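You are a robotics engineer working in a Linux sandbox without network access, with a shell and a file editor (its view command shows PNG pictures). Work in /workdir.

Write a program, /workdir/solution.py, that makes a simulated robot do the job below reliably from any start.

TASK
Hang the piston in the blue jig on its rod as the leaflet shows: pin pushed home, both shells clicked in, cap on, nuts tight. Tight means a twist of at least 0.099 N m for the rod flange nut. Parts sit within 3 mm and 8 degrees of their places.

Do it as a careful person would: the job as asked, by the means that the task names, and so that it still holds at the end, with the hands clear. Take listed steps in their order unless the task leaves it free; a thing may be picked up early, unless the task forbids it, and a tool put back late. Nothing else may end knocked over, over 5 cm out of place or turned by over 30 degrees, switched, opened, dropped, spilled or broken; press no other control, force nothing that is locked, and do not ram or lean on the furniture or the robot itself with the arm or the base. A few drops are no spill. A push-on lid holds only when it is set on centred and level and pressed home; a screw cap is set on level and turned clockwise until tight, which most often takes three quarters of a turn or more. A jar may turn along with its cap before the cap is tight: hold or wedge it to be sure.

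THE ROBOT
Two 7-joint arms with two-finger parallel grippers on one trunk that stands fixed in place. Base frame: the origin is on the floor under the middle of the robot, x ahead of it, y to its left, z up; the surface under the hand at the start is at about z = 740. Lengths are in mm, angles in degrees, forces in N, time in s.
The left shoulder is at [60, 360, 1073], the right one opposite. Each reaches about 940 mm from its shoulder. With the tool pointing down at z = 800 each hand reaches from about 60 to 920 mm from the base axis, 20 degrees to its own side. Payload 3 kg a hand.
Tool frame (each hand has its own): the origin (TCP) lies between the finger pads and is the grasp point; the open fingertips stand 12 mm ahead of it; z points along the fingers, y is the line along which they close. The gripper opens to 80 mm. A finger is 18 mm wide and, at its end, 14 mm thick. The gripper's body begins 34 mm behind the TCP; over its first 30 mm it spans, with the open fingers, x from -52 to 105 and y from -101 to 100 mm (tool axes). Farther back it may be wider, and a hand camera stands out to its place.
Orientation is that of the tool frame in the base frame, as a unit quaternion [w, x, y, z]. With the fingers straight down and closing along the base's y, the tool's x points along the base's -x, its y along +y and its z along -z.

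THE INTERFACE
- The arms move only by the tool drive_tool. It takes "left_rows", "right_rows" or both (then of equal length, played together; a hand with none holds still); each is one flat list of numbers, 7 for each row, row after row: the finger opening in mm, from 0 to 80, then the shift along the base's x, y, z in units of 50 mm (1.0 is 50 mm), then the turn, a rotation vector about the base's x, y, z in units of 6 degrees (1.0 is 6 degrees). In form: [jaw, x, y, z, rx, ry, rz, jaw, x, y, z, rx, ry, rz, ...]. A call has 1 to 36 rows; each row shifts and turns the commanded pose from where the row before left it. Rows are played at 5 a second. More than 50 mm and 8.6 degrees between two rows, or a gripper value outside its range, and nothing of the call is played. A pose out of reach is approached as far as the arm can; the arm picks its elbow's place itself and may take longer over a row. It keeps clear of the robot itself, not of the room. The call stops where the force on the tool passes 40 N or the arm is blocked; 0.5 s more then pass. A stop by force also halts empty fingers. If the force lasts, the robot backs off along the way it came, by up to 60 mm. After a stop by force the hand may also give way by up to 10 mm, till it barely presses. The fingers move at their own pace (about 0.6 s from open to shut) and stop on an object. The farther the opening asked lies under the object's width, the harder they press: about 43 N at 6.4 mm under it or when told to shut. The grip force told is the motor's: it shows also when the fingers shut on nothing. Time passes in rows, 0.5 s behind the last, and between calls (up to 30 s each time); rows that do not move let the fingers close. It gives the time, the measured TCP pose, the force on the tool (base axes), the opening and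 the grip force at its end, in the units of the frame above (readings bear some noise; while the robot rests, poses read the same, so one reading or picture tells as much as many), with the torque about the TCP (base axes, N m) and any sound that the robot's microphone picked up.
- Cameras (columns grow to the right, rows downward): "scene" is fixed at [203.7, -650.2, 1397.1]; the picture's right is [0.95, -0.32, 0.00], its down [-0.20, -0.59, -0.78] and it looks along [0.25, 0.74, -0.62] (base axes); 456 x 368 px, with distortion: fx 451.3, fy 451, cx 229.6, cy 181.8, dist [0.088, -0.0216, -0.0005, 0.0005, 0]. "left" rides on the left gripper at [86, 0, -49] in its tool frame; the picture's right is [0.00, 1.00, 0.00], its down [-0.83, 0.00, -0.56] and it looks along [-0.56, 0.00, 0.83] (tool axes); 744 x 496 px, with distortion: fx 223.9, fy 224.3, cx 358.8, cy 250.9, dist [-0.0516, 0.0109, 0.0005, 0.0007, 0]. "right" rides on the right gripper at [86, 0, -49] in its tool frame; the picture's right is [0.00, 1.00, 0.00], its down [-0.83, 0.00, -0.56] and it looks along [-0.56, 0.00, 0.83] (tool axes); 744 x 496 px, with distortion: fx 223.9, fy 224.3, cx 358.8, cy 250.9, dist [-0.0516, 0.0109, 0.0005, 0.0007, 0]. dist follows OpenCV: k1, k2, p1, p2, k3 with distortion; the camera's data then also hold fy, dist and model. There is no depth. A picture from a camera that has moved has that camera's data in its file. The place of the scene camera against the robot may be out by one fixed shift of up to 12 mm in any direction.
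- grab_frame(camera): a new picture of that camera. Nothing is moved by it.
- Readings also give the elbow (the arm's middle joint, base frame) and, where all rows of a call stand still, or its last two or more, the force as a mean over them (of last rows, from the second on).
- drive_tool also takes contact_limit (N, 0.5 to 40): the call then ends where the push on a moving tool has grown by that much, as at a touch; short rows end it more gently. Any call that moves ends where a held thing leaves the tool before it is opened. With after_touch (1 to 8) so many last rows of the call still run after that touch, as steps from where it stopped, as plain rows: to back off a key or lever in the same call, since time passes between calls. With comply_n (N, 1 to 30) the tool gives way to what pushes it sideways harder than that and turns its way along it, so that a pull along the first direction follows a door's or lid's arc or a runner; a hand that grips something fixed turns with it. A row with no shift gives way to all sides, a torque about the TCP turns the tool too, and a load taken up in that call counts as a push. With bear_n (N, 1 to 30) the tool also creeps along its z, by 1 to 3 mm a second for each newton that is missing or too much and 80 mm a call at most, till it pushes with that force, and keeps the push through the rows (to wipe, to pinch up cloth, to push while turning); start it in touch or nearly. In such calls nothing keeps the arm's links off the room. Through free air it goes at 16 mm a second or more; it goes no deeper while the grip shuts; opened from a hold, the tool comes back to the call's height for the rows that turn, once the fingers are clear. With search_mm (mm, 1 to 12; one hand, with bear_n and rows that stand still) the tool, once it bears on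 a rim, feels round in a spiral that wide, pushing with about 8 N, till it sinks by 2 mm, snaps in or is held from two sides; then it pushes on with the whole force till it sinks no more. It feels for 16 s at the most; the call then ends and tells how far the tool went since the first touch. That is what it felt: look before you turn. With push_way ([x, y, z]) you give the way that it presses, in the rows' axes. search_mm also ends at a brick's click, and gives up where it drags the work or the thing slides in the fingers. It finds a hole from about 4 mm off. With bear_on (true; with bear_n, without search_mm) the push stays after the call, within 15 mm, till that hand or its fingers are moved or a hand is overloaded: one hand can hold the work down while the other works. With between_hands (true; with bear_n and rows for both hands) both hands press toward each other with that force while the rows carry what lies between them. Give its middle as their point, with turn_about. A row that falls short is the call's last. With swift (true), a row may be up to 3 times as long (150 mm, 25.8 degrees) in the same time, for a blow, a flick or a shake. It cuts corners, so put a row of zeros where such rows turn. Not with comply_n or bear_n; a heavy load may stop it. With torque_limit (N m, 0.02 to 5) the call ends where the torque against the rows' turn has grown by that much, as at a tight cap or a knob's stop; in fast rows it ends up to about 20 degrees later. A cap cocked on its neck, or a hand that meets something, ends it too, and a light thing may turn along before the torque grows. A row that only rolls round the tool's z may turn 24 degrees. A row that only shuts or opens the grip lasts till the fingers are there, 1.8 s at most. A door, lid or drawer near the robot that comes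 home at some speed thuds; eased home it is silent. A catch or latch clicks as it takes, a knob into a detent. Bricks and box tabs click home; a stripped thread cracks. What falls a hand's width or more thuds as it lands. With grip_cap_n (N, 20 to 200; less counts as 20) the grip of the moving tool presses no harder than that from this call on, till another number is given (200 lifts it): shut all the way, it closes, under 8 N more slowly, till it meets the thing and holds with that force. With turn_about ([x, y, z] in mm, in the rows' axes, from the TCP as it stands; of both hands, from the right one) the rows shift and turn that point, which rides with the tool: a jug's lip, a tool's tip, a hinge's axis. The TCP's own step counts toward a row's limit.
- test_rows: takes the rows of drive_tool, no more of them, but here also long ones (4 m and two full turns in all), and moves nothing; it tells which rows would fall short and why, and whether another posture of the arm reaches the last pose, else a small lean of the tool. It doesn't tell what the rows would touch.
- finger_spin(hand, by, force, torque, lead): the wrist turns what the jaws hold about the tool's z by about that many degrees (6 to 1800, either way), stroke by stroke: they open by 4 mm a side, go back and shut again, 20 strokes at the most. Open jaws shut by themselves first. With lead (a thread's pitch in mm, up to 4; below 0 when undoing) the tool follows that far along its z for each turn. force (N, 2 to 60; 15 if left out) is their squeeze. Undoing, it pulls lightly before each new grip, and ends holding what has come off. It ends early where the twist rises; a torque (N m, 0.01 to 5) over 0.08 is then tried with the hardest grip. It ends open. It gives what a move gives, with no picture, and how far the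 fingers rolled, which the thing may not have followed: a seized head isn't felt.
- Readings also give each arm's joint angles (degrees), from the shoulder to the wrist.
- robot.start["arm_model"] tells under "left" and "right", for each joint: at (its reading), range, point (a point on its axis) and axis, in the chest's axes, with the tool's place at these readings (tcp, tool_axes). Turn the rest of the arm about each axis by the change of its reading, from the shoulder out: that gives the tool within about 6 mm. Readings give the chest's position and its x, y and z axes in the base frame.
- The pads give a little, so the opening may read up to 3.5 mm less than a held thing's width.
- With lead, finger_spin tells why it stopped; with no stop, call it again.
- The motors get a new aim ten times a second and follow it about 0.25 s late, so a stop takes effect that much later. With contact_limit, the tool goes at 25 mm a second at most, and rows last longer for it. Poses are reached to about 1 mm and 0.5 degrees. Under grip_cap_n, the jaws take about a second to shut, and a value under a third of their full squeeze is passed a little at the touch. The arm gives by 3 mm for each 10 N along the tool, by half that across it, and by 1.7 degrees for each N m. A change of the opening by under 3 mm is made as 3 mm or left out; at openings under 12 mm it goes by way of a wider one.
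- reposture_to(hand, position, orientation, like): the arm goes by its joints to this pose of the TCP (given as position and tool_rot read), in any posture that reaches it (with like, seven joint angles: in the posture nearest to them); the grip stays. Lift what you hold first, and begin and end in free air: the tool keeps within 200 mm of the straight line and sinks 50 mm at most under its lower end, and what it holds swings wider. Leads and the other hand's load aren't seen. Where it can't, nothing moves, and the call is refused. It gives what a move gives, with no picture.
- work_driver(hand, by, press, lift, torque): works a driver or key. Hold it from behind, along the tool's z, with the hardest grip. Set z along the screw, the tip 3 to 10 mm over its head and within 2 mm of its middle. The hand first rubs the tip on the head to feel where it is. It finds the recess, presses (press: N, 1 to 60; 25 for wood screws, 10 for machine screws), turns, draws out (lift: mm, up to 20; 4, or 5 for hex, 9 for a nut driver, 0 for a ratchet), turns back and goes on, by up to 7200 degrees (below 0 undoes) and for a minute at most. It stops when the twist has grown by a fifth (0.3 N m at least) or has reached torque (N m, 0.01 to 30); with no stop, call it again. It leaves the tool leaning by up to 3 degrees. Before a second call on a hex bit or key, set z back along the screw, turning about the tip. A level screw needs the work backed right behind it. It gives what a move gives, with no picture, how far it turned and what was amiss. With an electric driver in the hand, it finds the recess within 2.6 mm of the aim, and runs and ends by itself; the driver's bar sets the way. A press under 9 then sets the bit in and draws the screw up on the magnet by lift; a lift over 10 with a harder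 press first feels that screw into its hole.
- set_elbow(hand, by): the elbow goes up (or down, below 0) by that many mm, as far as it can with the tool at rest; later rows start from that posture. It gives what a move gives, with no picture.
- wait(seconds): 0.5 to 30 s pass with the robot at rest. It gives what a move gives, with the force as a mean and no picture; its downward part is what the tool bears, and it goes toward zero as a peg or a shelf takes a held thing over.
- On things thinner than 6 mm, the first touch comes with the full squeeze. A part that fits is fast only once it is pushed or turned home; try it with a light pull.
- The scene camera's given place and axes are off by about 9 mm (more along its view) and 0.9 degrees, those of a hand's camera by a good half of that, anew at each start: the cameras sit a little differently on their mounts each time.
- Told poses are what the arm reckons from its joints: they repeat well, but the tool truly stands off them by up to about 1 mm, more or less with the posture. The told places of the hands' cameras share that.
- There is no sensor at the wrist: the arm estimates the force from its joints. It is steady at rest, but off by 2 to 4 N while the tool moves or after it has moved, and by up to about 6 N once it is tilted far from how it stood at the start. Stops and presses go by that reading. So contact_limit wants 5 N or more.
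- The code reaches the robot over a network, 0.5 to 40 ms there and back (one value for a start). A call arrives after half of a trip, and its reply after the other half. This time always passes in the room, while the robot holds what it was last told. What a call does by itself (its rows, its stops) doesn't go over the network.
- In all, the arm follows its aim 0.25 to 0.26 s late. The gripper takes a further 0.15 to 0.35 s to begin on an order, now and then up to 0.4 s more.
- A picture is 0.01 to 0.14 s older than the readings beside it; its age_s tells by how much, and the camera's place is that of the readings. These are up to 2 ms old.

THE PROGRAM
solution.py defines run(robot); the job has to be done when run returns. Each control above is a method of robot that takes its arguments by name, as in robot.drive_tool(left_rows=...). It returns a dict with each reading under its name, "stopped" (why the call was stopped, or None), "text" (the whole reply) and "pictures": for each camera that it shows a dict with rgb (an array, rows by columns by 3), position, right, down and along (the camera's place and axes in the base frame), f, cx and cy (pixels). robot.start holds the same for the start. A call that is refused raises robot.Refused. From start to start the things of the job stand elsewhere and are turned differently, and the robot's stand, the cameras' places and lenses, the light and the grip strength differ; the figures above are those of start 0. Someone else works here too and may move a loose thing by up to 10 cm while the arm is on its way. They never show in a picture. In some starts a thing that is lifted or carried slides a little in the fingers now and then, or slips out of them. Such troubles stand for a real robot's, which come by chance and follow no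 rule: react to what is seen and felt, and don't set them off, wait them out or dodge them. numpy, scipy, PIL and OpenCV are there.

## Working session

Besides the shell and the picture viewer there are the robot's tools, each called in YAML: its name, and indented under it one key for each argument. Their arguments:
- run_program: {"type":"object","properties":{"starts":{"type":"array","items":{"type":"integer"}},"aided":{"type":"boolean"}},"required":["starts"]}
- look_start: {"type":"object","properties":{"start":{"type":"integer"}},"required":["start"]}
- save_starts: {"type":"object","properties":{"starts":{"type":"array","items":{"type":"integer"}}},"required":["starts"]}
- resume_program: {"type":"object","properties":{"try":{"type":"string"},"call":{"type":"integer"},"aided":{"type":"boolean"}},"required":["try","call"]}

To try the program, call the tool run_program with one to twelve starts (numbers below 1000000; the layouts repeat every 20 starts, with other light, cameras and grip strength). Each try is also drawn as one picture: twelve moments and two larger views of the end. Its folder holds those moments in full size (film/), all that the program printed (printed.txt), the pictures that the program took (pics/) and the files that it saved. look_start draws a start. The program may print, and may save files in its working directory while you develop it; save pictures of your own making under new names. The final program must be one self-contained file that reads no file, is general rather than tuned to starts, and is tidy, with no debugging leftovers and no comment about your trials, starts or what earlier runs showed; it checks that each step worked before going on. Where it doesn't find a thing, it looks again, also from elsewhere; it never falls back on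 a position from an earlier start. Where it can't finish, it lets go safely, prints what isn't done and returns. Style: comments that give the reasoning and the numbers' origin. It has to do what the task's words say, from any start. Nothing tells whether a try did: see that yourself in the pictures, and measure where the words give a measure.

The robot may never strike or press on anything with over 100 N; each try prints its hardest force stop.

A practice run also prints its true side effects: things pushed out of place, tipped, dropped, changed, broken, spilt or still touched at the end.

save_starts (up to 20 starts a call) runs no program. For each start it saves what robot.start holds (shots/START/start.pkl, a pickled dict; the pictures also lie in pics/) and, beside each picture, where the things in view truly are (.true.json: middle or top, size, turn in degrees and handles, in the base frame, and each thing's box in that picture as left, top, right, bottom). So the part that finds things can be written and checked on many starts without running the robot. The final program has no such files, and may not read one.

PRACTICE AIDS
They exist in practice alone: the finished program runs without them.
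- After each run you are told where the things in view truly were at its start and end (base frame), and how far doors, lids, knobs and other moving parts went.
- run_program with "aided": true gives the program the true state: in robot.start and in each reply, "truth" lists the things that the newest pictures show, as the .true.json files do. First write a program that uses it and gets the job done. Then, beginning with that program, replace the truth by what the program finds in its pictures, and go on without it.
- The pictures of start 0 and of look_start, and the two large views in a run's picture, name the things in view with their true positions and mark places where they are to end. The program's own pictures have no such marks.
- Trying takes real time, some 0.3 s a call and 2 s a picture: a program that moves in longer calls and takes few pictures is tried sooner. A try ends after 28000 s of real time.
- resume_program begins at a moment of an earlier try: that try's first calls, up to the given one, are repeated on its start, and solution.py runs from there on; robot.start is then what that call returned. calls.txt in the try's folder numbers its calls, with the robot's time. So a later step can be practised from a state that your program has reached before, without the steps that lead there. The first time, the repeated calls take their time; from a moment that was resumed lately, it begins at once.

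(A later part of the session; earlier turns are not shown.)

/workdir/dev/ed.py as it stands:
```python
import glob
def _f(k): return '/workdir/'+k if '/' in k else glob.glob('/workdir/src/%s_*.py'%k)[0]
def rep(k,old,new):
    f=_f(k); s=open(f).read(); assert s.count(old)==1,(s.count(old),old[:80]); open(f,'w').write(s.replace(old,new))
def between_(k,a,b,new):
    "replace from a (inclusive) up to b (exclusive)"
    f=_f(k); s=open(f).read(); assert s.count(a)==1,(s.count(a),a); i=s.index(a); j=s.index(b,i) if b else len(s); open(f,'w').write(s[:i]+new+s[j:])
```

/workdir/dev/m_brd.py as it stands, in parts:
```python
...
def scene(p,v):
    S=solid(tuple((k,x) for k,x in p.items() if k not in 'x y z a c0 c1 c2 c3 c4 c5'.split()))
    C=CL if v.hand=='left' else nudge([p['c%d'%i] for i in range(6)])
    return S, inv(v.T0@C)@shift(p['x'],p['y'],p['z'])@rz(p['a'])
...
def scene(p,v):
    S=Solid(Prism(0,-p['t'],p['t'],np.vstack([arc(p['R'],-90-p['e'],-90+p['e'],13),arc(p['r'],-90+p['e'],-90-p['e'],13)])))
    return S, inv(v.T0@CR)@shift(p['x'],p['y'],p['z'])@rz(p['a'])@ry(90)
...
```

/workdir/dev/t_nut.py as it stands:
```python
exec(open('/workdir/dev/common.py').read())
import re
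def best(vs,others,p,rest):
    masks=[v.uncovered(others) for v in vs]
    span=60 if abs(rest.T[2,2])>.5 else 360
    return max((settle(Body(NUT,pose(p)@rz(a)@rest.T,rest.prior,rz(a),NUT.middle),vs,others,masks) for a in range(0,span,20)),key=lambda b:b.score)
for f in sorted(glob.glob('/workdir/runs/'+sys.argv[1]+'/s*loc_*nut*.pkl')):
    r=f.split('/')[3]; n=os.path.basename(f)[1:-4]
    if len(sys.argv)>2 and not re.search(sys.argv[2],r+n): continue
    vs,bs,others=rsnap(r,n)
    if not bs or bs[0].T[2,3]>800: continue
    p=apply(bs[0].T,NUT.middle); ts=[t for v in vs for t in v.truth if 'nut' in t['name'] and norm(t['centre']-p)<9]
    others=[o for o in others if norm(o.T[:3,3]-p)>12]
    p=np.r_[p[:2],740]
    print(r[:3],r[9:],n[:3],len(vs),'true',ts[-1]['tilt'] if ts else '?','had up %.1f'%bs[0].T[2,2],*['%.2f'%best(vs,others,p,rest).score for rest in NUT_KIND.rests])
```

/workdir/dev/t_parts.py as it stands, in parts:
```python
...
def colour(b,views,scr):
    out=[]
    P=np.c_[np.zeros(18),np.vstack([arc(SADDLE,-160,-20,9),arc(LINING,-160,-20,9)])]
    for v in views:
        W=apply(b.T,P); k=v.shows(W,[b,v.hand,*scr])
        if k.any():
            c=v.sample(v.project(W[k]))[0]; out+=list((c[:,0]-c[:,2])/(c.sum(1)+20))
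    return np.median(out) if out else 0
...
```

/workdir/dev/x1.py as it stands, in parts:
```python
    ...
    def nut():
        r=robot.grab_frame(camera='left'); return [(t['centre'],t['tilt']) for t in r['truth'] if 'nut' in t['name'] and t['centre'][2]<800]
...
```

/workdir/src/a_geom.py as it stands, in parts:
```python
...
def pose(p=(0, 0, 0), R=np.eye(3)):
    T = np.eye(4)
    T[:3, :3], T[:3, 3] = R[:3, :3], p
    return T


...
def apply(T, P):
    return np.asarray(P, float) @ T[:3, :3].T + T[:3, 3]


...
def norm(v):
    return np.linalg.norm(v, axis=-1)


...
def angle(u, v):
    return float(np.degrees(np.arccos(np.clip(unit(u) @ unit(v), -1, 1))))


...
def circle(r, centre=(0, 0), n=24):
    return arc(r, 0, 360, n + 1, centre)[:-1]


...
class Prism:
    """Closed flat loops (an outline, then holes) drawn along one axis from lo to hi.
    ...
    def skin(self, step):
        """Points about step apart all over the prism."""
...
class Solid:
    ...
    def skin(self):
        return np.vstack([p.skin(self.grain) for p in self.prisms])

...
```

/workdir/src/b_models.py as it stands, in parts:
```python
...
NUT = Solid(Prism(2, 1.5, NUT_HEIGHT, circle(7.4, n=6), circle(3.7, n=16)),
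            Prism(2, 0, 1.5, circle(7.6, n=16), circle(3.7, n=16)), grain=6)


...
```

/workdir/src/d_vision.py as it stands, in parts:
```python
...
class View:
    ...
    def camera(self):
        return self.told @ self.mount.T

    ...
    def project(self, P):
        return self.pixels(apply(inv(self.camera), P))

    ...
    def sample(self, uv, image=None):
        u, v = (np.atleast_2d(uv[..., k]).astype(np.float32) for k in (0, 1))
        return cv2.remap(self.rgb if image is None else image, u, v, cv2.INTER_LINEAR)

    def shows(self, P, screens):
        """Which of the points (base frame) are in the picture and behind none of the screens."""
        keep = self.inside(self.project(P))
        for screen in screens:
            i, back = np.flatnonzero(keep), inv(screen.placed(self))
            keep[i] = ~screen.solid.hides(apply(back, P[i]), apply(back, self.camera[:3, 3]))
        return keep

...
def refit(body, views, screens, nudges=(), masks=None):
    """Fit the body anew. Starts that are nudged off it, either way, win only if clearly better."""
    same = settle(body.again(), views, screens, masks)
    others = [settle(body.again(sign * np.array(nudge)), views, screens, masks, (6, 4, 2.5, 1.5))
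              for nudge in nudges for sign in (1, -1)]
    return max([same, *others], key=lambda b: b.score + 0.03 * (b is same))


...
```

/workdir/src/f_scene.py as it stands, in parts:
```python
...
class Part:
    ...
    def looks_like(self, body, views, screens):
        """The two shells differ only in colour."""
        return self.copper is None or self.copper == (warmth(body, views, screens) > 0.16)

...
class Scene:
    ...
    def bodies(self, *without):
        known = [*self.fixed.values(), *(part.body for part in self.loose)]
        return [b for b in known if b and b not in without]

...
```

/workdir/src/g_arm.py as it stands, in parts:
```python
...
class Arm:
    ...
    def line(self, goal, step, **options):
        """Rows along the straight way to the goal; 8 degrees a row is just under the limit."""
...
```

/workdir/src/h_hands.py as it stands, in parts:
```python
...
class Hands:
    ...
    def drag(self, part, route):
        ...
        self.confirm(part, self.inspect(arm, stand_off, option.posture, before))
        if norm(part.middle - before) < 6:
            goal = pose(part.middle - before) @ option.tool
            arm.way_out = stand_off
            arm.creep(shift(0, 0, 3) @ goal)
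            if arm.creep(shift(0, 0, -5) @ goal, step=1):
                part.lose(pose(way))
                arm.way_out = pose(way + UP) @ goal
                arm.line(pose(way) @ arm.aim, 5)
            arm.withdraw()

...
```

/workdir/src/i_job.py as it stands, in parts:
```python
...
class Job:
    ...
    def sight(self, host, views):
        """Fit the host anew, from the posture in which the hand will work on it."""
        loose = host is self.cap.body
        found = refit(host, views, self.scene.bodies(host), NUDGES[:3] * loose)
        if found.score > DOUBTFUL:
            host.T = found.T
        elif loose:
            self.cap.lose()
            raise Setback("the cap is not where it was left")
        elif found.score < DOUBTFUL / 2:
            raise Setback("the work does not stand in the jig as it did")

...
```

```bash
cd /workdir && python3 - <<'E'
exec(open('/workdir/dev/ed.py').read())
rep('b','''            Prism(2, 0, 1.5, circle(7.6, n=16), circle(3.7, n=16)), grain=6)
''','''            Prism(2, 0, 1.5, circle(7.7, n=16), circle(3.7, n=16)))
NUT.skin = Prism(2, 0, NUT_HEIGHT, circle(7.4, n=6)).skin(6)    # on its side it lies on a flat
''')
s=open('/workdir/src/d_vision.py').read()
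s+='''

def six_sidedness(nut, view, screens):
    """How far the edges round a standing nut's top keep to six directions.

    Seen from above, its hexagon gives 0.35 to 0.75 and its round flange under 0.1.
    """
    flat = np.moveaxis(np.mgrid[-9:9.1:0.25, -9:9.1:0.25], 0, -1)
    P = np.dstack([flat, np.full(flat.shape[:2], NUT_HEIGHT / 2)]) + apply(nut.T, NUT.middle)
    dx, dy = np.gradient(view.sample(view.project(P)).sum(-1))
    ring = (norm(flat) > 5.8) & (norm(flat) < 7.7)
    slopes = (dx + 1j * dy)[ring][view.shows(P[ring], [view.hand, *screens])]
    weight = np.abs(slopes) ** 2
    return np.abs(weight @ np.exp(6j * np.angle(slopes))) / weight.sum() if weight.any() else None
'''
open('/workdir/src/d_vision.py','w').write(s)
rep('f','''        """The two shells differ only in colour."""
''','''        """What edges do not tell: the shells' colours, and which way up a nut stands."""
        if self.kind is NUT_KIND and abs(body.T[2, 2]) > 0.9:
            eyes = [view.camera[:3, 3] - body.T[:3, 3] for view in views]
            shares = [six_sidedness(body, view, screens) for view, eye in zip(views, eyes)
                      if norm(eye) < 260 and angle(eye, (0, 0, 1)) < 25]
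            shares = [share for share in shares if share is not None]
            on_head = max(shares) < 0.22 if shares else self.body and self.body.T[2, 2] < -0.9
            return bool(on_head) == (body.T[2, 2] < 0)
''')
rep('h',"arm.line(pose(way) @ arm.aim, 5)","arm.line(pose(way) @ arm.aim, 5, bear_n=5, push_way=[0, 0, -1])")
rep('i','''        loose = host is self.cap.body
        found = refit(host, views, self.scene.bodies(host), NUDGES[:3] * loose)
''','''        loose, screens = host is self.cap.body, self.scene.bodies(host)
        found = refit(host, views, screens, NUDGES[:3] * loose)
        if found.score < SURE:      # between the posts the work can turn by 5 degrees either way
            found = refit(host, views, screens, [(0, 0, 0, 0, 0, a) for a in (5, 10)])
''')
E
cat dev/t_loc.py; python3 dev/t_nut.py "028*" "start260(7|8)[0-9]_"
```

```text
# t_loc.py RUNGLOB [name pattern] : re-run locate on the near snapshots
exec(open('/workdir/dev/common.py').read())
import re
NAMES = {'rod': 'connecting rod', 'cap': 'rod cap', 'pin': 'wrist pin', 'copper shell': 'copper bearing shell', 'silver shell': 'silver bearing shell', 'first nut': 'nut', 'second nut': 'nut'}
KINDS={'rod':ROD_KIND,'cap':CAP_KIND,'pin':PIN_KIND,'copper shell':SHELL_KIND,'silver shell':SHELL_KIND,'first nut':NUT_KIND,'second nut':NUT_KIND}
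SOL={'jig':JIG,'piston':PISTON,'board':BOARD,'tray':TRAY,'leaflet':LEAFLET,'neighbour':NEIGHBOUR}
if os.environ.get('X'): exec(os.environ['X'])
def scene_of(os_,name):
    part=Part(name,KINDS[name],{'copper shell':True,'silver shell':False}.get(name)); sc=Scene([part]); sc.floor=740.
    for k,b in enumerate(os_):
        if b.name in SOL: b.solid=SOL[b.name]
        sc.fixed[b.name if b.name not in sc.fixed else b.name+str(k)]=b
    return sc,part
if __name__=='__main__':
  items=[]
  for f in sorted(glob.glob(f'/workdir/runs/{sys.argv[1]}/s*_loc_*.pkl')):
    if len(sys.argv)>2 and not re.search(sys.argv[2],f): continue
    d=pickle.load(open(f,'rb'))
    if len(d['views'])>3: continue
    r=f.split('/')[-2]; tag=f.split('/')[-1][1:-4]; name=tag[8:].replace('_',' ')
    vs,bs,os_=rsnap(r,tag); sc,part=scene_of(os_,name)
    tr=[t for t in vs[-1].truth if t['name'].endswith(NAMES[name])]
    if not tr: continue
    ref=apply(bs[0].T,part.solid.middle) if bs else vs[-1].tool[:3,3]
    t=min(tr,key=lambda t:norm(np.array(t['centre'])-ref)); c=np.array(t['centre']); t0=time.time()
    ok=sc.locate(part,vs,c+(3,-3,0),(25,25)); mid=(part.solid.skin.min(0)+part.solid.skin.max(0))/2
    old='%s %s'%((c-apply(bs[0].T,mid)).round(1),bs[0].T[2,:3].round(2)) if bs else ''
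    print(r,tag,'tilt',t['tilt'],'|',('err %s up %s sc %.2f %s'%((c-apply(part.body.T,mid)).round(1),part.body.T[2,:3].round(2),part.body.score,'LEAN'*bool(part.body.prior[2]==5))) if ok else 'NONE','| old',old,'%.0fs'%(time.time()-t0),flush=True)
    if ok: items.append((vs[-1],[part.body],r[:3]+tag,os_))
  if items: draw(items[:12],cols=min(4,len(items)),size=(400,340))
028 26 071 2 true 0 had up -1.0 0.73 0.31 0.77
028 26 074 2 true 90 had up -1.0 0.41 0.35 0.43
028 26 077 2 true ? had up -1.0 0.70 0.31 0.85
028 26 080 2 true 90 had up -0.1 0.26 0.46 0.24
028 26 083 3 true 90 had up 0.0 0.18 0.31 0.15
028 26 086 3 true 90 had up -0.0 0.25 0.29 0.20
028 26 089 3 true 90 had up -0.0 0.18 0.28 0.14
```

```bash
cd /workdir && wc -l src/*.py && ls dev && ls runs | tail -12
```

```text
   261 src/a_geom.py
   113 src/b_models.py
   155 src/c_kin.py
   368 src/d_vision.py
   153 src/e_kinds.py
   191 src/f_scene.py
   121 src/g_arm.py
   447 src/h_hands.py
   393 src/i_job.py
  2202 total
ba.py
c0.npy
cal.py
cal0.pkl
cal1.pkl
common.py
crop.py
e1.py
e10.py
e11.py
e12.py
e13.py
e14.py
e15.py
e16.py
e17.py
e2.py
e20.py
e21.py
e22.py
e23.py
e24.py
e25.py
e26.py
e3.py
e4.py
e5.py
e6.py
e7.py
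e8.py
e9.py
ed.py
held.pkl
jig.pkl
l.py
l.sh
lay.py
layouts.json
lg.sh
lib0.py
lib1.py
m2.sh
m_brd.py
m_jig.py
m_rod.py
meas.py
mk.sh
mock.py
mos.png
mos.py
o1.py
show.py
snap.py
src_bak1
src_bak2
src_old
t_ag.py
t_bias.py
t_cal.py
t_cal2.py
t_find.py
t_held.py
t_held2.py
t_held3.py
t_hex.py
t_ik.py
t_kind.py
t_leaf.py
t_loc.py
t_mos.py
t_nut.py
t_pad.py
t_pad2.py
t_pad3.py
t_pad4.py
t_parts.py
t_pick.py
t_pin.py
t_rank.py
t_roll.py
t_set.py
t_shell.py
tr.py
v.png
v1.png
v2.png
v3.png
wr.py
wrap.py
x1.py
027_start22
027_start25
027_start26
027_start27
027_start28
028_start21
028_start22
028_start25
028_start26
028_start27
028_start28
029_start25
```

```bash
cd /workdir && cat src/a_geom.py src/b_models.py
```

```text
"""Hang the piston that stands in the blue jig on its connecting rod.

The leaflet's order: rod into the piston, pin in from the robot's side, copper shell into the
rod, silver shell into the cap, cap onto the studs, two flange nuts.

Everything is found with the hand cameras, by matching the edges of small solid models. A part
that does not lie in a way from which it can be fitted, as at the start or after a slip, is
turned over on the bench till it does. Lengths are in mm, angles in degrees, forces in N.
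"""

from collections import namedtuple
from copy import copy
from functools import cached_property
from itertools import islice, product

import cv2
import numpy as np
from scipy import ndimage
from scipy.spatial import cKDTree
from scipy.spatial.transform import Rotation

# ---------------------------------------------------------------------------------------------
# Poses, as 4 x 4 matrices
# ---------------------------------------------------------------------------------------------


def turn(vector):
    return Rotation.from_rotvec(np.radians(np.asarray(vector, float))).as_matrix()


def turn_of(T):
    return np.degrees(Rotation.from_matrix(T[..., :3, :3]).as_rotvec())


def pose(p=(0, 0, 0), R=np.eye(3)):
    T = np.eye(4)
    T[:3, :3], T[:3, 3] = R[:3, :3], p
    return T


def shift(x, y, z):
    return pose((x, y, z))


def rx(a):
    return pose(R=turn((a, 0, 0)))


def ry(a):
    return pose(R=turn((0, a, 0)))


def rz(a):
    return pose(R=turn((0, 0, a)))


def squared(M):
    """The rotation nearest to a matrix of rounded axes."""
    u, _, v = np.linalg.svd(np.asarray(M, float))
    return u @ v


inv = np.linalg.inv


def apply(T, P):
    return np.asarray(P, float) @ T[:3, :3].T + T[:3, 3]


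def apply_all(Ts, P):
    """The points P under each of the poses Ts."""
    return P @ Ts[:, :3, :3].transpose(0, 2, 1) + Ts[:, None, :3, 3]


def norm(v):
    return np.linalg.norm(v, axis=-1)


def unit(v):
    return np.asarray(v, float) / np.maximum(norm(v), 1e-9)[..., None]


def angle(u, v):
    return float(np.degrees(np.arccos(np.clip(unit(u) @ unit(v), -1, 1))))


def gap(A, B):
    """Distance and angle between two poses."""
    return float(norm(A[:3, 3] - B[:3, 3])), float(norm(turn_of(inv(A) @ B)))


def between(A, B, step=12.0, swing=5.0):
    """Poses along the straight, evenly turning way from A to B, without A."""
    distance, turned = gap(A, B)
    count = int(np.ceil(max(distance / step, turned / swing, 1)))
    d, w = B[:3, 3] - A[:3, 3], turn_of(B @ inv(A))
    return np.array([pose(A[:3, 3] + s * d, turn(s * w) @ A[:3, :3])
                     for s in np.arange(1, count + 1) / count])


# ---------------------------------------------------------------------------------------------
# Solids: unions of prisms, with their edges, their skin and an exact test of what they hide
# ---------------------------------------------------------------------------------------------


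def arc(r, a0, a1, n, centre=(0, 0)):
    a = np.radians(np.linspace(a0, a1, n))
    return np.c_[r * np.cos(a), r * np.sin(a)] + centre


def circle(r, centre=(0, 0), n=24):
    return arc(r, 0, 360, n + 1, centre)[:-1]


def rect(u0, u1, v0, v1):
    return np.array([[u0, v0], [u1, v0], [u1, v1], [u0, v1]], float)


def mirrored(half):
    """A closed outline from its half at u >= 0."""
    half = np.asarray(half, float)
    other = half[::-1] * (-1, 1)
    return np.vstack([half, other[np.abs(other[:, 0]) > 1e-6]])


def spaced(lo, hi, step):
    """Numbers from lo to hi, both included, at most step apart."""
    return np.linspace(lo, hi, int(np.ceil(norm(np.atleast_1d(hi - lo)) / step)) + 1)


class Prism:
    """Closed flat loops (an outline, then holes) drawn along one axis from lo to hi.

    The loops' coordinates are (y, z) along x, (x, z) along y and (x, y) along z. A prism that
    is not drawn has no edges to match; it still hides things and is in the way. A floor is one
    on which parts may lie.
    """

    def __init__(self, axis, lo, hi, *loops, drawn=True, floor=False):
        self.axis, self.lo, self.hi, self.loops = axis, lo, hi, loops
        self.drawn, self.floor = drawn, floor
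        self.plane = [i for i in range(3) if i != axis]
        self.a = np.vstack(loops).astype(float)
        self.b = np.vstack([np.roll(loop, -1, 0) for loop in loops]).astype(float)
        self.before = np.vstack([np.roll(loop, 1, 0) for loop in loops]).astype(float)

    def lift(self, flat, level):
        P = np.empty((len(flat), 3))
        P[:, self.plane], P[:, self.axis] = flat, level
        return P

    def moved(self, d):
        return Prism(self.axis, self.lo + d[self.axis], self.hi + d[self.axis],
                     *[loop + d[self.plane] for loop in self.loops], drawn=self.drawn)

    def faces(self):
        """The corners of the two end faces, and of all the side faces."""
        lo, hi = (self.lift(self.a, level) for level in (self.lo, self.hi))
        sides = np.stack([lo, self.lift(self.b, self.lo), self.lift(self.b, self.hi), hi], 1)
        return np.stack([lo, hi])[:, :len(self.loops[0])], sides

    def edges(self):
        """Ends of all edges, and the normals of the two faces at a smooth one (else zeros)."""
        n1, n2 = (unit(d[:, ::-1] * (1, -1)) for d in (self.a - self.before, self.b - self.a))
        smooth = ((n1 * n2).sum(1) > np.cos(np.radians(24)))[:, None]
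        none = np.zeros((2 * len(self.a), 3))
        lo, hi = self.lift(self.a, self.lo), self.lift(self.a, self.hi)
        return (np.vstack([lo, hi, lo]),
                np.vstack([self.lift(self.b, self.lo), self.lift(self.b, self.hi), hi]),
                np.vstack([none, self.lift(n1 * smooth, 0)]),
                np.vstack([none, self.lift(n2 * smooth, 0)]))

    def skin(self, step):
        """Points about step apart all over the prism."""
        rim = np.vstack([spaced(a, b, step)[:-1] for a, b in zip(self.a, self.b)])
        grid = np.meshgrid(*[spaced(u.min(), u.max(), step) for u in self.a.T])
        grid = np.stack(grid, -1).reshape(-1, 2)
        face = grid[self.contains(grid)]
        return np.vstack([self.lift(rim, level) for level in spaced(self.lo, self.hi, step)]
                         + [self.lift(face, level) for level in (self.lo, self.hi)])

    def contains(self, flat):
        a, b = self.a, self.b
        u, v = flat[:, :1], flat[:, 1:]
        spans = (a[:, 1] > v) != (b[:, 1] > v)
        at = a[:, 0] + (v - a[:, 1]) * (b[:, 0] - a[:, 0]) / (b[:, 1] - a[:, 1] + 1e-12)
        return (spans & (at > u)).sum(1) % 2 == 1

    def blocks(self, P, eye):
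        """Which of the straight lines from the points P to the eye pass through the prism."""
        d = eye - P
        d = np.where(np.abs(d) < 1e-9, 1e-9, d)
        box = [self.lift(self.a.min(0)[None], self.lo), self.lift(self.a.max(0)[None], self.hi)]
        ta, tb = (box[0] - P) / d, (box[1] - P) / d
        t0 = np.maximum(np.minimum(ta, tb).max(1) - 1e-6, 0)
        t1 = np.minimum(np.maximum(ta, tb).min(1) + 1e-6, 1)
        out = t0 < t1
        i = np.flatnonzero(out)
        if len(i):
            s = (P[i] + d[i] * t0[i, None])[:, self.plane]
            r = (d[i] * (t1 - t0)[i, None])[:, self.plane]
            e, w = self.b - self.a, self.a - s[:, None]
            det = r[:, :1] * e[:, 1] - r[:, 1:] * e[:, 0] + 1e-15
            on_ray = (w[..., 0] * e[:, 1] - w[..., 1] * e[:, 0]) / det
            on_edge = (w[..., 0] * r[:, 1:] - w[..., 1] * r[:, :1]) / det
            crosses = (on_ray > 0) & (on_ray < 1) & (on_edge >= 0) & (on_edge <= 1)
            out[i] = crosses.any(1) | self.contains(s)
        return out


class Solid:
    """Prisms, and perhaps bare lines (pairs of ends) that are matched besides their edges."""

    def __init__(self, *prisms, lines=(), grain=5.0):
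        self.prisms, self.grain = prisms, grain
        self.lines = np.array(lines, float).reshape(-1, 2, 3)
        a, b = self.lines.transpose(1, 0, 2)
        parts = [p.edges() for p in prisms if p.drawn] + [(a, b, 0 * a, 0 * a)]
        self.a, self.b, self.n1, self.n2 = (np.vstack(x) for x in zip(*parts))

    @cached_property
    def skin(self):
        return np.vstack([p.skin(self.grain) for p in self.prisms])

    @cached_property
    def middle(self):
        return (self.a.min(0) + self.a.max(0)) / 2

    def joined(self, other, d=(0, 0, 0)):
        """This solid with another one, whose origin comes to lie at d."""
        d = np.array(d, float)
        return Solid(*self.prisms, *[p.moved(d) for p in other.prisms], grain=self.grain,
                     lines=np.vstack([self.lines, other.lines + d]))

    def grounded(self, T):
        """The pose with T's turn in which the solid stands on z = 0, its middle over the origin."""
        x, y, _ = apply(T, self.middle)
        return shift(-x, -y, -apply(T, self.skin)[:, 2].min()) @ T

    def hides(self, P, eye):
        """P and the eye in the solid's own frame; a point on its surface does not hide itself."""
        P = P + 0.5 * unit(eye - P)
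        out = np.zeros(len(P), bool)
        for prism in self.prisms:
            i = np.flatnonzero(~out)
            out[i] = prism.blocks(P[i], eye)
        return out

    def outline(self, eye, step, phase=0.5):
        """Points step apart on the edges that are seen from the eye, and the edges' directions."""
        view = eye - self.a
        shown = (self.n1 * view).sum(1) * (self.n2 * view).sum(1) <= 0
        length = norm(self.b - self.a) * shown
        ends = np.cumsum(length)
        s = np.arange(step * phase, ends[-1], step)
        i = np.searchsorted(ends, s)
        along = unit(self.b[i] - self.a[i])
        P = self.b[i] - along * (ends[i] - s)[:, None]
        # An edge that points at the eye is only a dot in the picture.
        keep = ~self.hides(P, eye) & (np.abs((along * unit(eye - P)).sum(1)) < 0.96)
        return P[keep], along[keep]


# ---------------------------------------------------------------------------------------------
# The things of the job. Their sizes were measured in close pictures from several sides.
# In each part's frame x runs along its bore and z points up as it is fitted.
# ---------------------------------------------------------------------------------------------

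BORE_HEIGHT = 43.0      # the piston's pin bore over the bench
ROD_LENGTH = 112.0      # small end to big end, centre to centre
SADDLE = 22.5           # radius of the big end's bore, and of the shells' backs
LINING = 20.4           # a shell's inner radius
STUD_Y, STUD_LENGTH = 30.0, 38.5
CAP_HEIGHT, NUT_HEIGHT, PIN_LENGTH = 28.0, 12.0, 56.0
BOSS_FACE = 30.0        # from the piston's axis to the outer faces of its bosses


def jig_solid():
    """Origin on the bench under the piston's axis."""
    post = np.array([[39.7, 10], [49, 10], [49, 151.8], [43, 151.8], [39.7, 147.7]])
    bolts = [Prism(2, 10, 13, circle(5, (x, y), 8), drawn=False)
             for x in (-45, 45) for y in (-55, 55)]
    return Solid(Prism(2, 1.5, 10, rect(-55.1, 55.1, -65.1, 65.1), floor=True),
                 Prism(0, -8, 8, post), Prism(0, -8, 8, post * (-1, 1)),
                 Prism(2, 10, 18, circle(38.3, n=20), drawn=False), *bolts, grain=7)


def piston_solid():
    """Crown down; origin in the middle of the pin bore."""
    boss = np.vstack([arc(14.3, 0, 180, 11), [[-16, -15], [16, -15]]]), circle(9.2, n=20)
    skirt = np.vstack([arc(36, 44.3, 135.7, 9), arc(32.3, 135.7, 44.3, 9)])
    webs = [Prism(2, -15, 14, rect(x - 1.5, x + 1.5, y - 6, y + 6), drawn=False)
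            for x in (-23.5, 23.5) for y in (-20, 20)]
    return Solid(Prism(0, 12, BOSS_FACE, *boss), Prism(0, -BOSS_FACE, -12, *boss),
                 Prism(2, -15, 23, skirt), Prism(2, -15, 23, -skirt),
                 Prism(2, -31, -14.5, circle(36, n=20), drawn=False), *webs, grain=7)


def rod_solid():
    """Origin in the small end."""
    top = ROD_LENGTH
    fork = mirrored(np.vstack([arc(SADDLE, -90, 0, 7, (0, top)), [
        [38.5, top], [38.5, top - 20], [21.3, top - 26.7], [11.3, top - 42]]]))
    flange = np.array([[11.3, top - 42], [8.1, 11], [5.6, 12.3], [8.8, top - 42]])
    web = mirrored([[10, top - 42], [7, 11.5]])
    studs = [Prism(2, top, top + STUD_LENGTH - 1, circle(3.8, (0, y), 16))
             for y in (-STUD_Y, STUD_Y)]
    return Solid(Prism(0, -11, 11, fork), Prism(0, -10.7, 10.7, circle(13.5), circle(9.3)),
                 Prism(0, -7, 7, flange), Prism(0, -7, 7, flange * (-1, 1)),
                 Prism(0, -2, 2, web, drawn=False), *studs, grain=7)


def cap_solid():
    """Origin in the middle of its joint face."""
    side = mirrored(np.vstack([arc(SADDLE, 90, 0, 7), [[38.5, 0], [38.5, CAP_HEIGHT]]]))
    rims = [np.c_[circle(4.7, (0, y), 16), np.full(16, z)]
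            for y in (-STUD_Y, STUD_Y) for z in (0, CAP_HEIGHT)]
    return Solid(Prism(0, -11, 11, side), grain=6,
                 lines=np.vstack([np.stack([rim, np.roll(rim, 1, 0)], 1) for rim in rims]))


def board_solid():
    """Origin on the bench under its middle; two V cradles at its -y end, pin rails at +y."""
    wedge = np.array([[4, 8], [26, 8], [26, 22]])
    cradles = [Prism(0, x - 5, x + 5, wedge * (s, 1) + (-35, 0))
               for x in (-22, 22) for s in (-1, 1)]
    rails = [Prism(2, 8, 11, rect(-15, 15, y - 1, y + 1), drawn=False, floor=True)
             for y in (33, 47)]
    return Solid(Prism(2, 0.5, 8, rect(-40, 40, -75, 75), floor=True), *cradles, *rails, grain=7)


def leaflet_solid():
    """Origin on the bench under its foot. Its rim and the frame printed in it are matched."""
    rim = np.array([[151, -210, 265], [0, -210, 3], [0, 210, 3], [151, 210, 265]])
    printed = np.array([[139, -203, 244], [3.5, -203, 9], [3.5, 203, 9], [139, 203, 244]])
    stand = Prism(1, -209, 209, np.array([[1, 0], [190, 0], [160, 265], [153, 265]]), drawn=False)
    return Solid(stand, grain=20,
                 lines=np.vstack([np.stack([c[:-1], c[1:]], 1) for c in (rim, printed)]))


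def shell_solid(side):
    """Origin on its axis, hollow side up (side 1) or down. Its ends stop 2 degrees short."""
    wall = np.vstack([arc(SADDLE - 0.1, -178, -2, 13), arc(LINING, -2, -178, 13)])
    return Solid(Prism(0, -9, 9, wall * side))


JIG, PISTON, ROD, CAP = jig_solid(), piston_solid(), rod_solid(), cap_solid()
BOARD, LEAFLET, SHELL = board_solid(), leaflet_solid(), shell_solid(1)
PIN_ON_BOARD = shift(0, 40, 17)
TRAY = Solid(Prism(2, 0, 30, rect(-55, 55, -60, 60), rect(-52, 52, -57, 57)), grain=10)
# The next work place along the bench, seen from the jig: another leaflet and another jig.
NEIGHBOUR = Solid(Prism(2, 0, 270, rect(200, 420, -800, -405), drawn=False),
                  Prism(2, 0, 140, rect(-100, 200, -700, -530), drawn=False), grain=30)
PIN = Solid(Prism(0, -27.7, 27.7, circle(8.9), circle(5.3)), grain=7)
# A nut's origin is in the middle of its flange's face; the flats that face y are 13 mm apart.
NUT = Solid(Prism(2, 1.5, NUT_HEIGHT, circle(7.4, n=6), circle(3.7, n=16)),
            Prism(2, 0, 1.5, circle(7.7, n=16), circle(3.7, n=16)))
NUT.skin = Prism(2, 0, NUT_HEIGHT, circle(7.4, n=6)).skin(6)    # on its side it lies on a flat


def hand_solid(opening):
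    """The fingers and the front of the gripper in the tool frame, as things that hide others."""
    finger = np.array([[-0.5, 10], [14.5, 10], [15, -7], [26.5, -22], [26.5, -34], [8.5, -34],
                       [8.5, -20], [14, -19], [7, -7], [-0.5, -7]]) + (opening / 2, 0)
    return Solid(*[Prism(0, -9.5, 9.5, finger * (s, 1), drawn=False) for s in (-1, 1)],
                 Prism(2, -60, -33, rect(-25, 25, -104, 104), drawn=False))


def pad_solid(opening):
    """The sharp borders of the dark finger pads, in the tool frame."""
    far, toe = (-8.45, 7.9, -5.8), (7.5, 9.45, 10.15)
    lines = np.array([(far, (8.45, 8.05, -5.6)), (far, (-8.45, 0.5, -5.8)),
                      (toe, (8.45, 9.15, -5.6)), (toe, (7.5, 0.5, 10.15))]) + (0, opening / 2, 0)
    return Solid(lines=np.vstack([lines, lines * (1, -1, 1)]))
```

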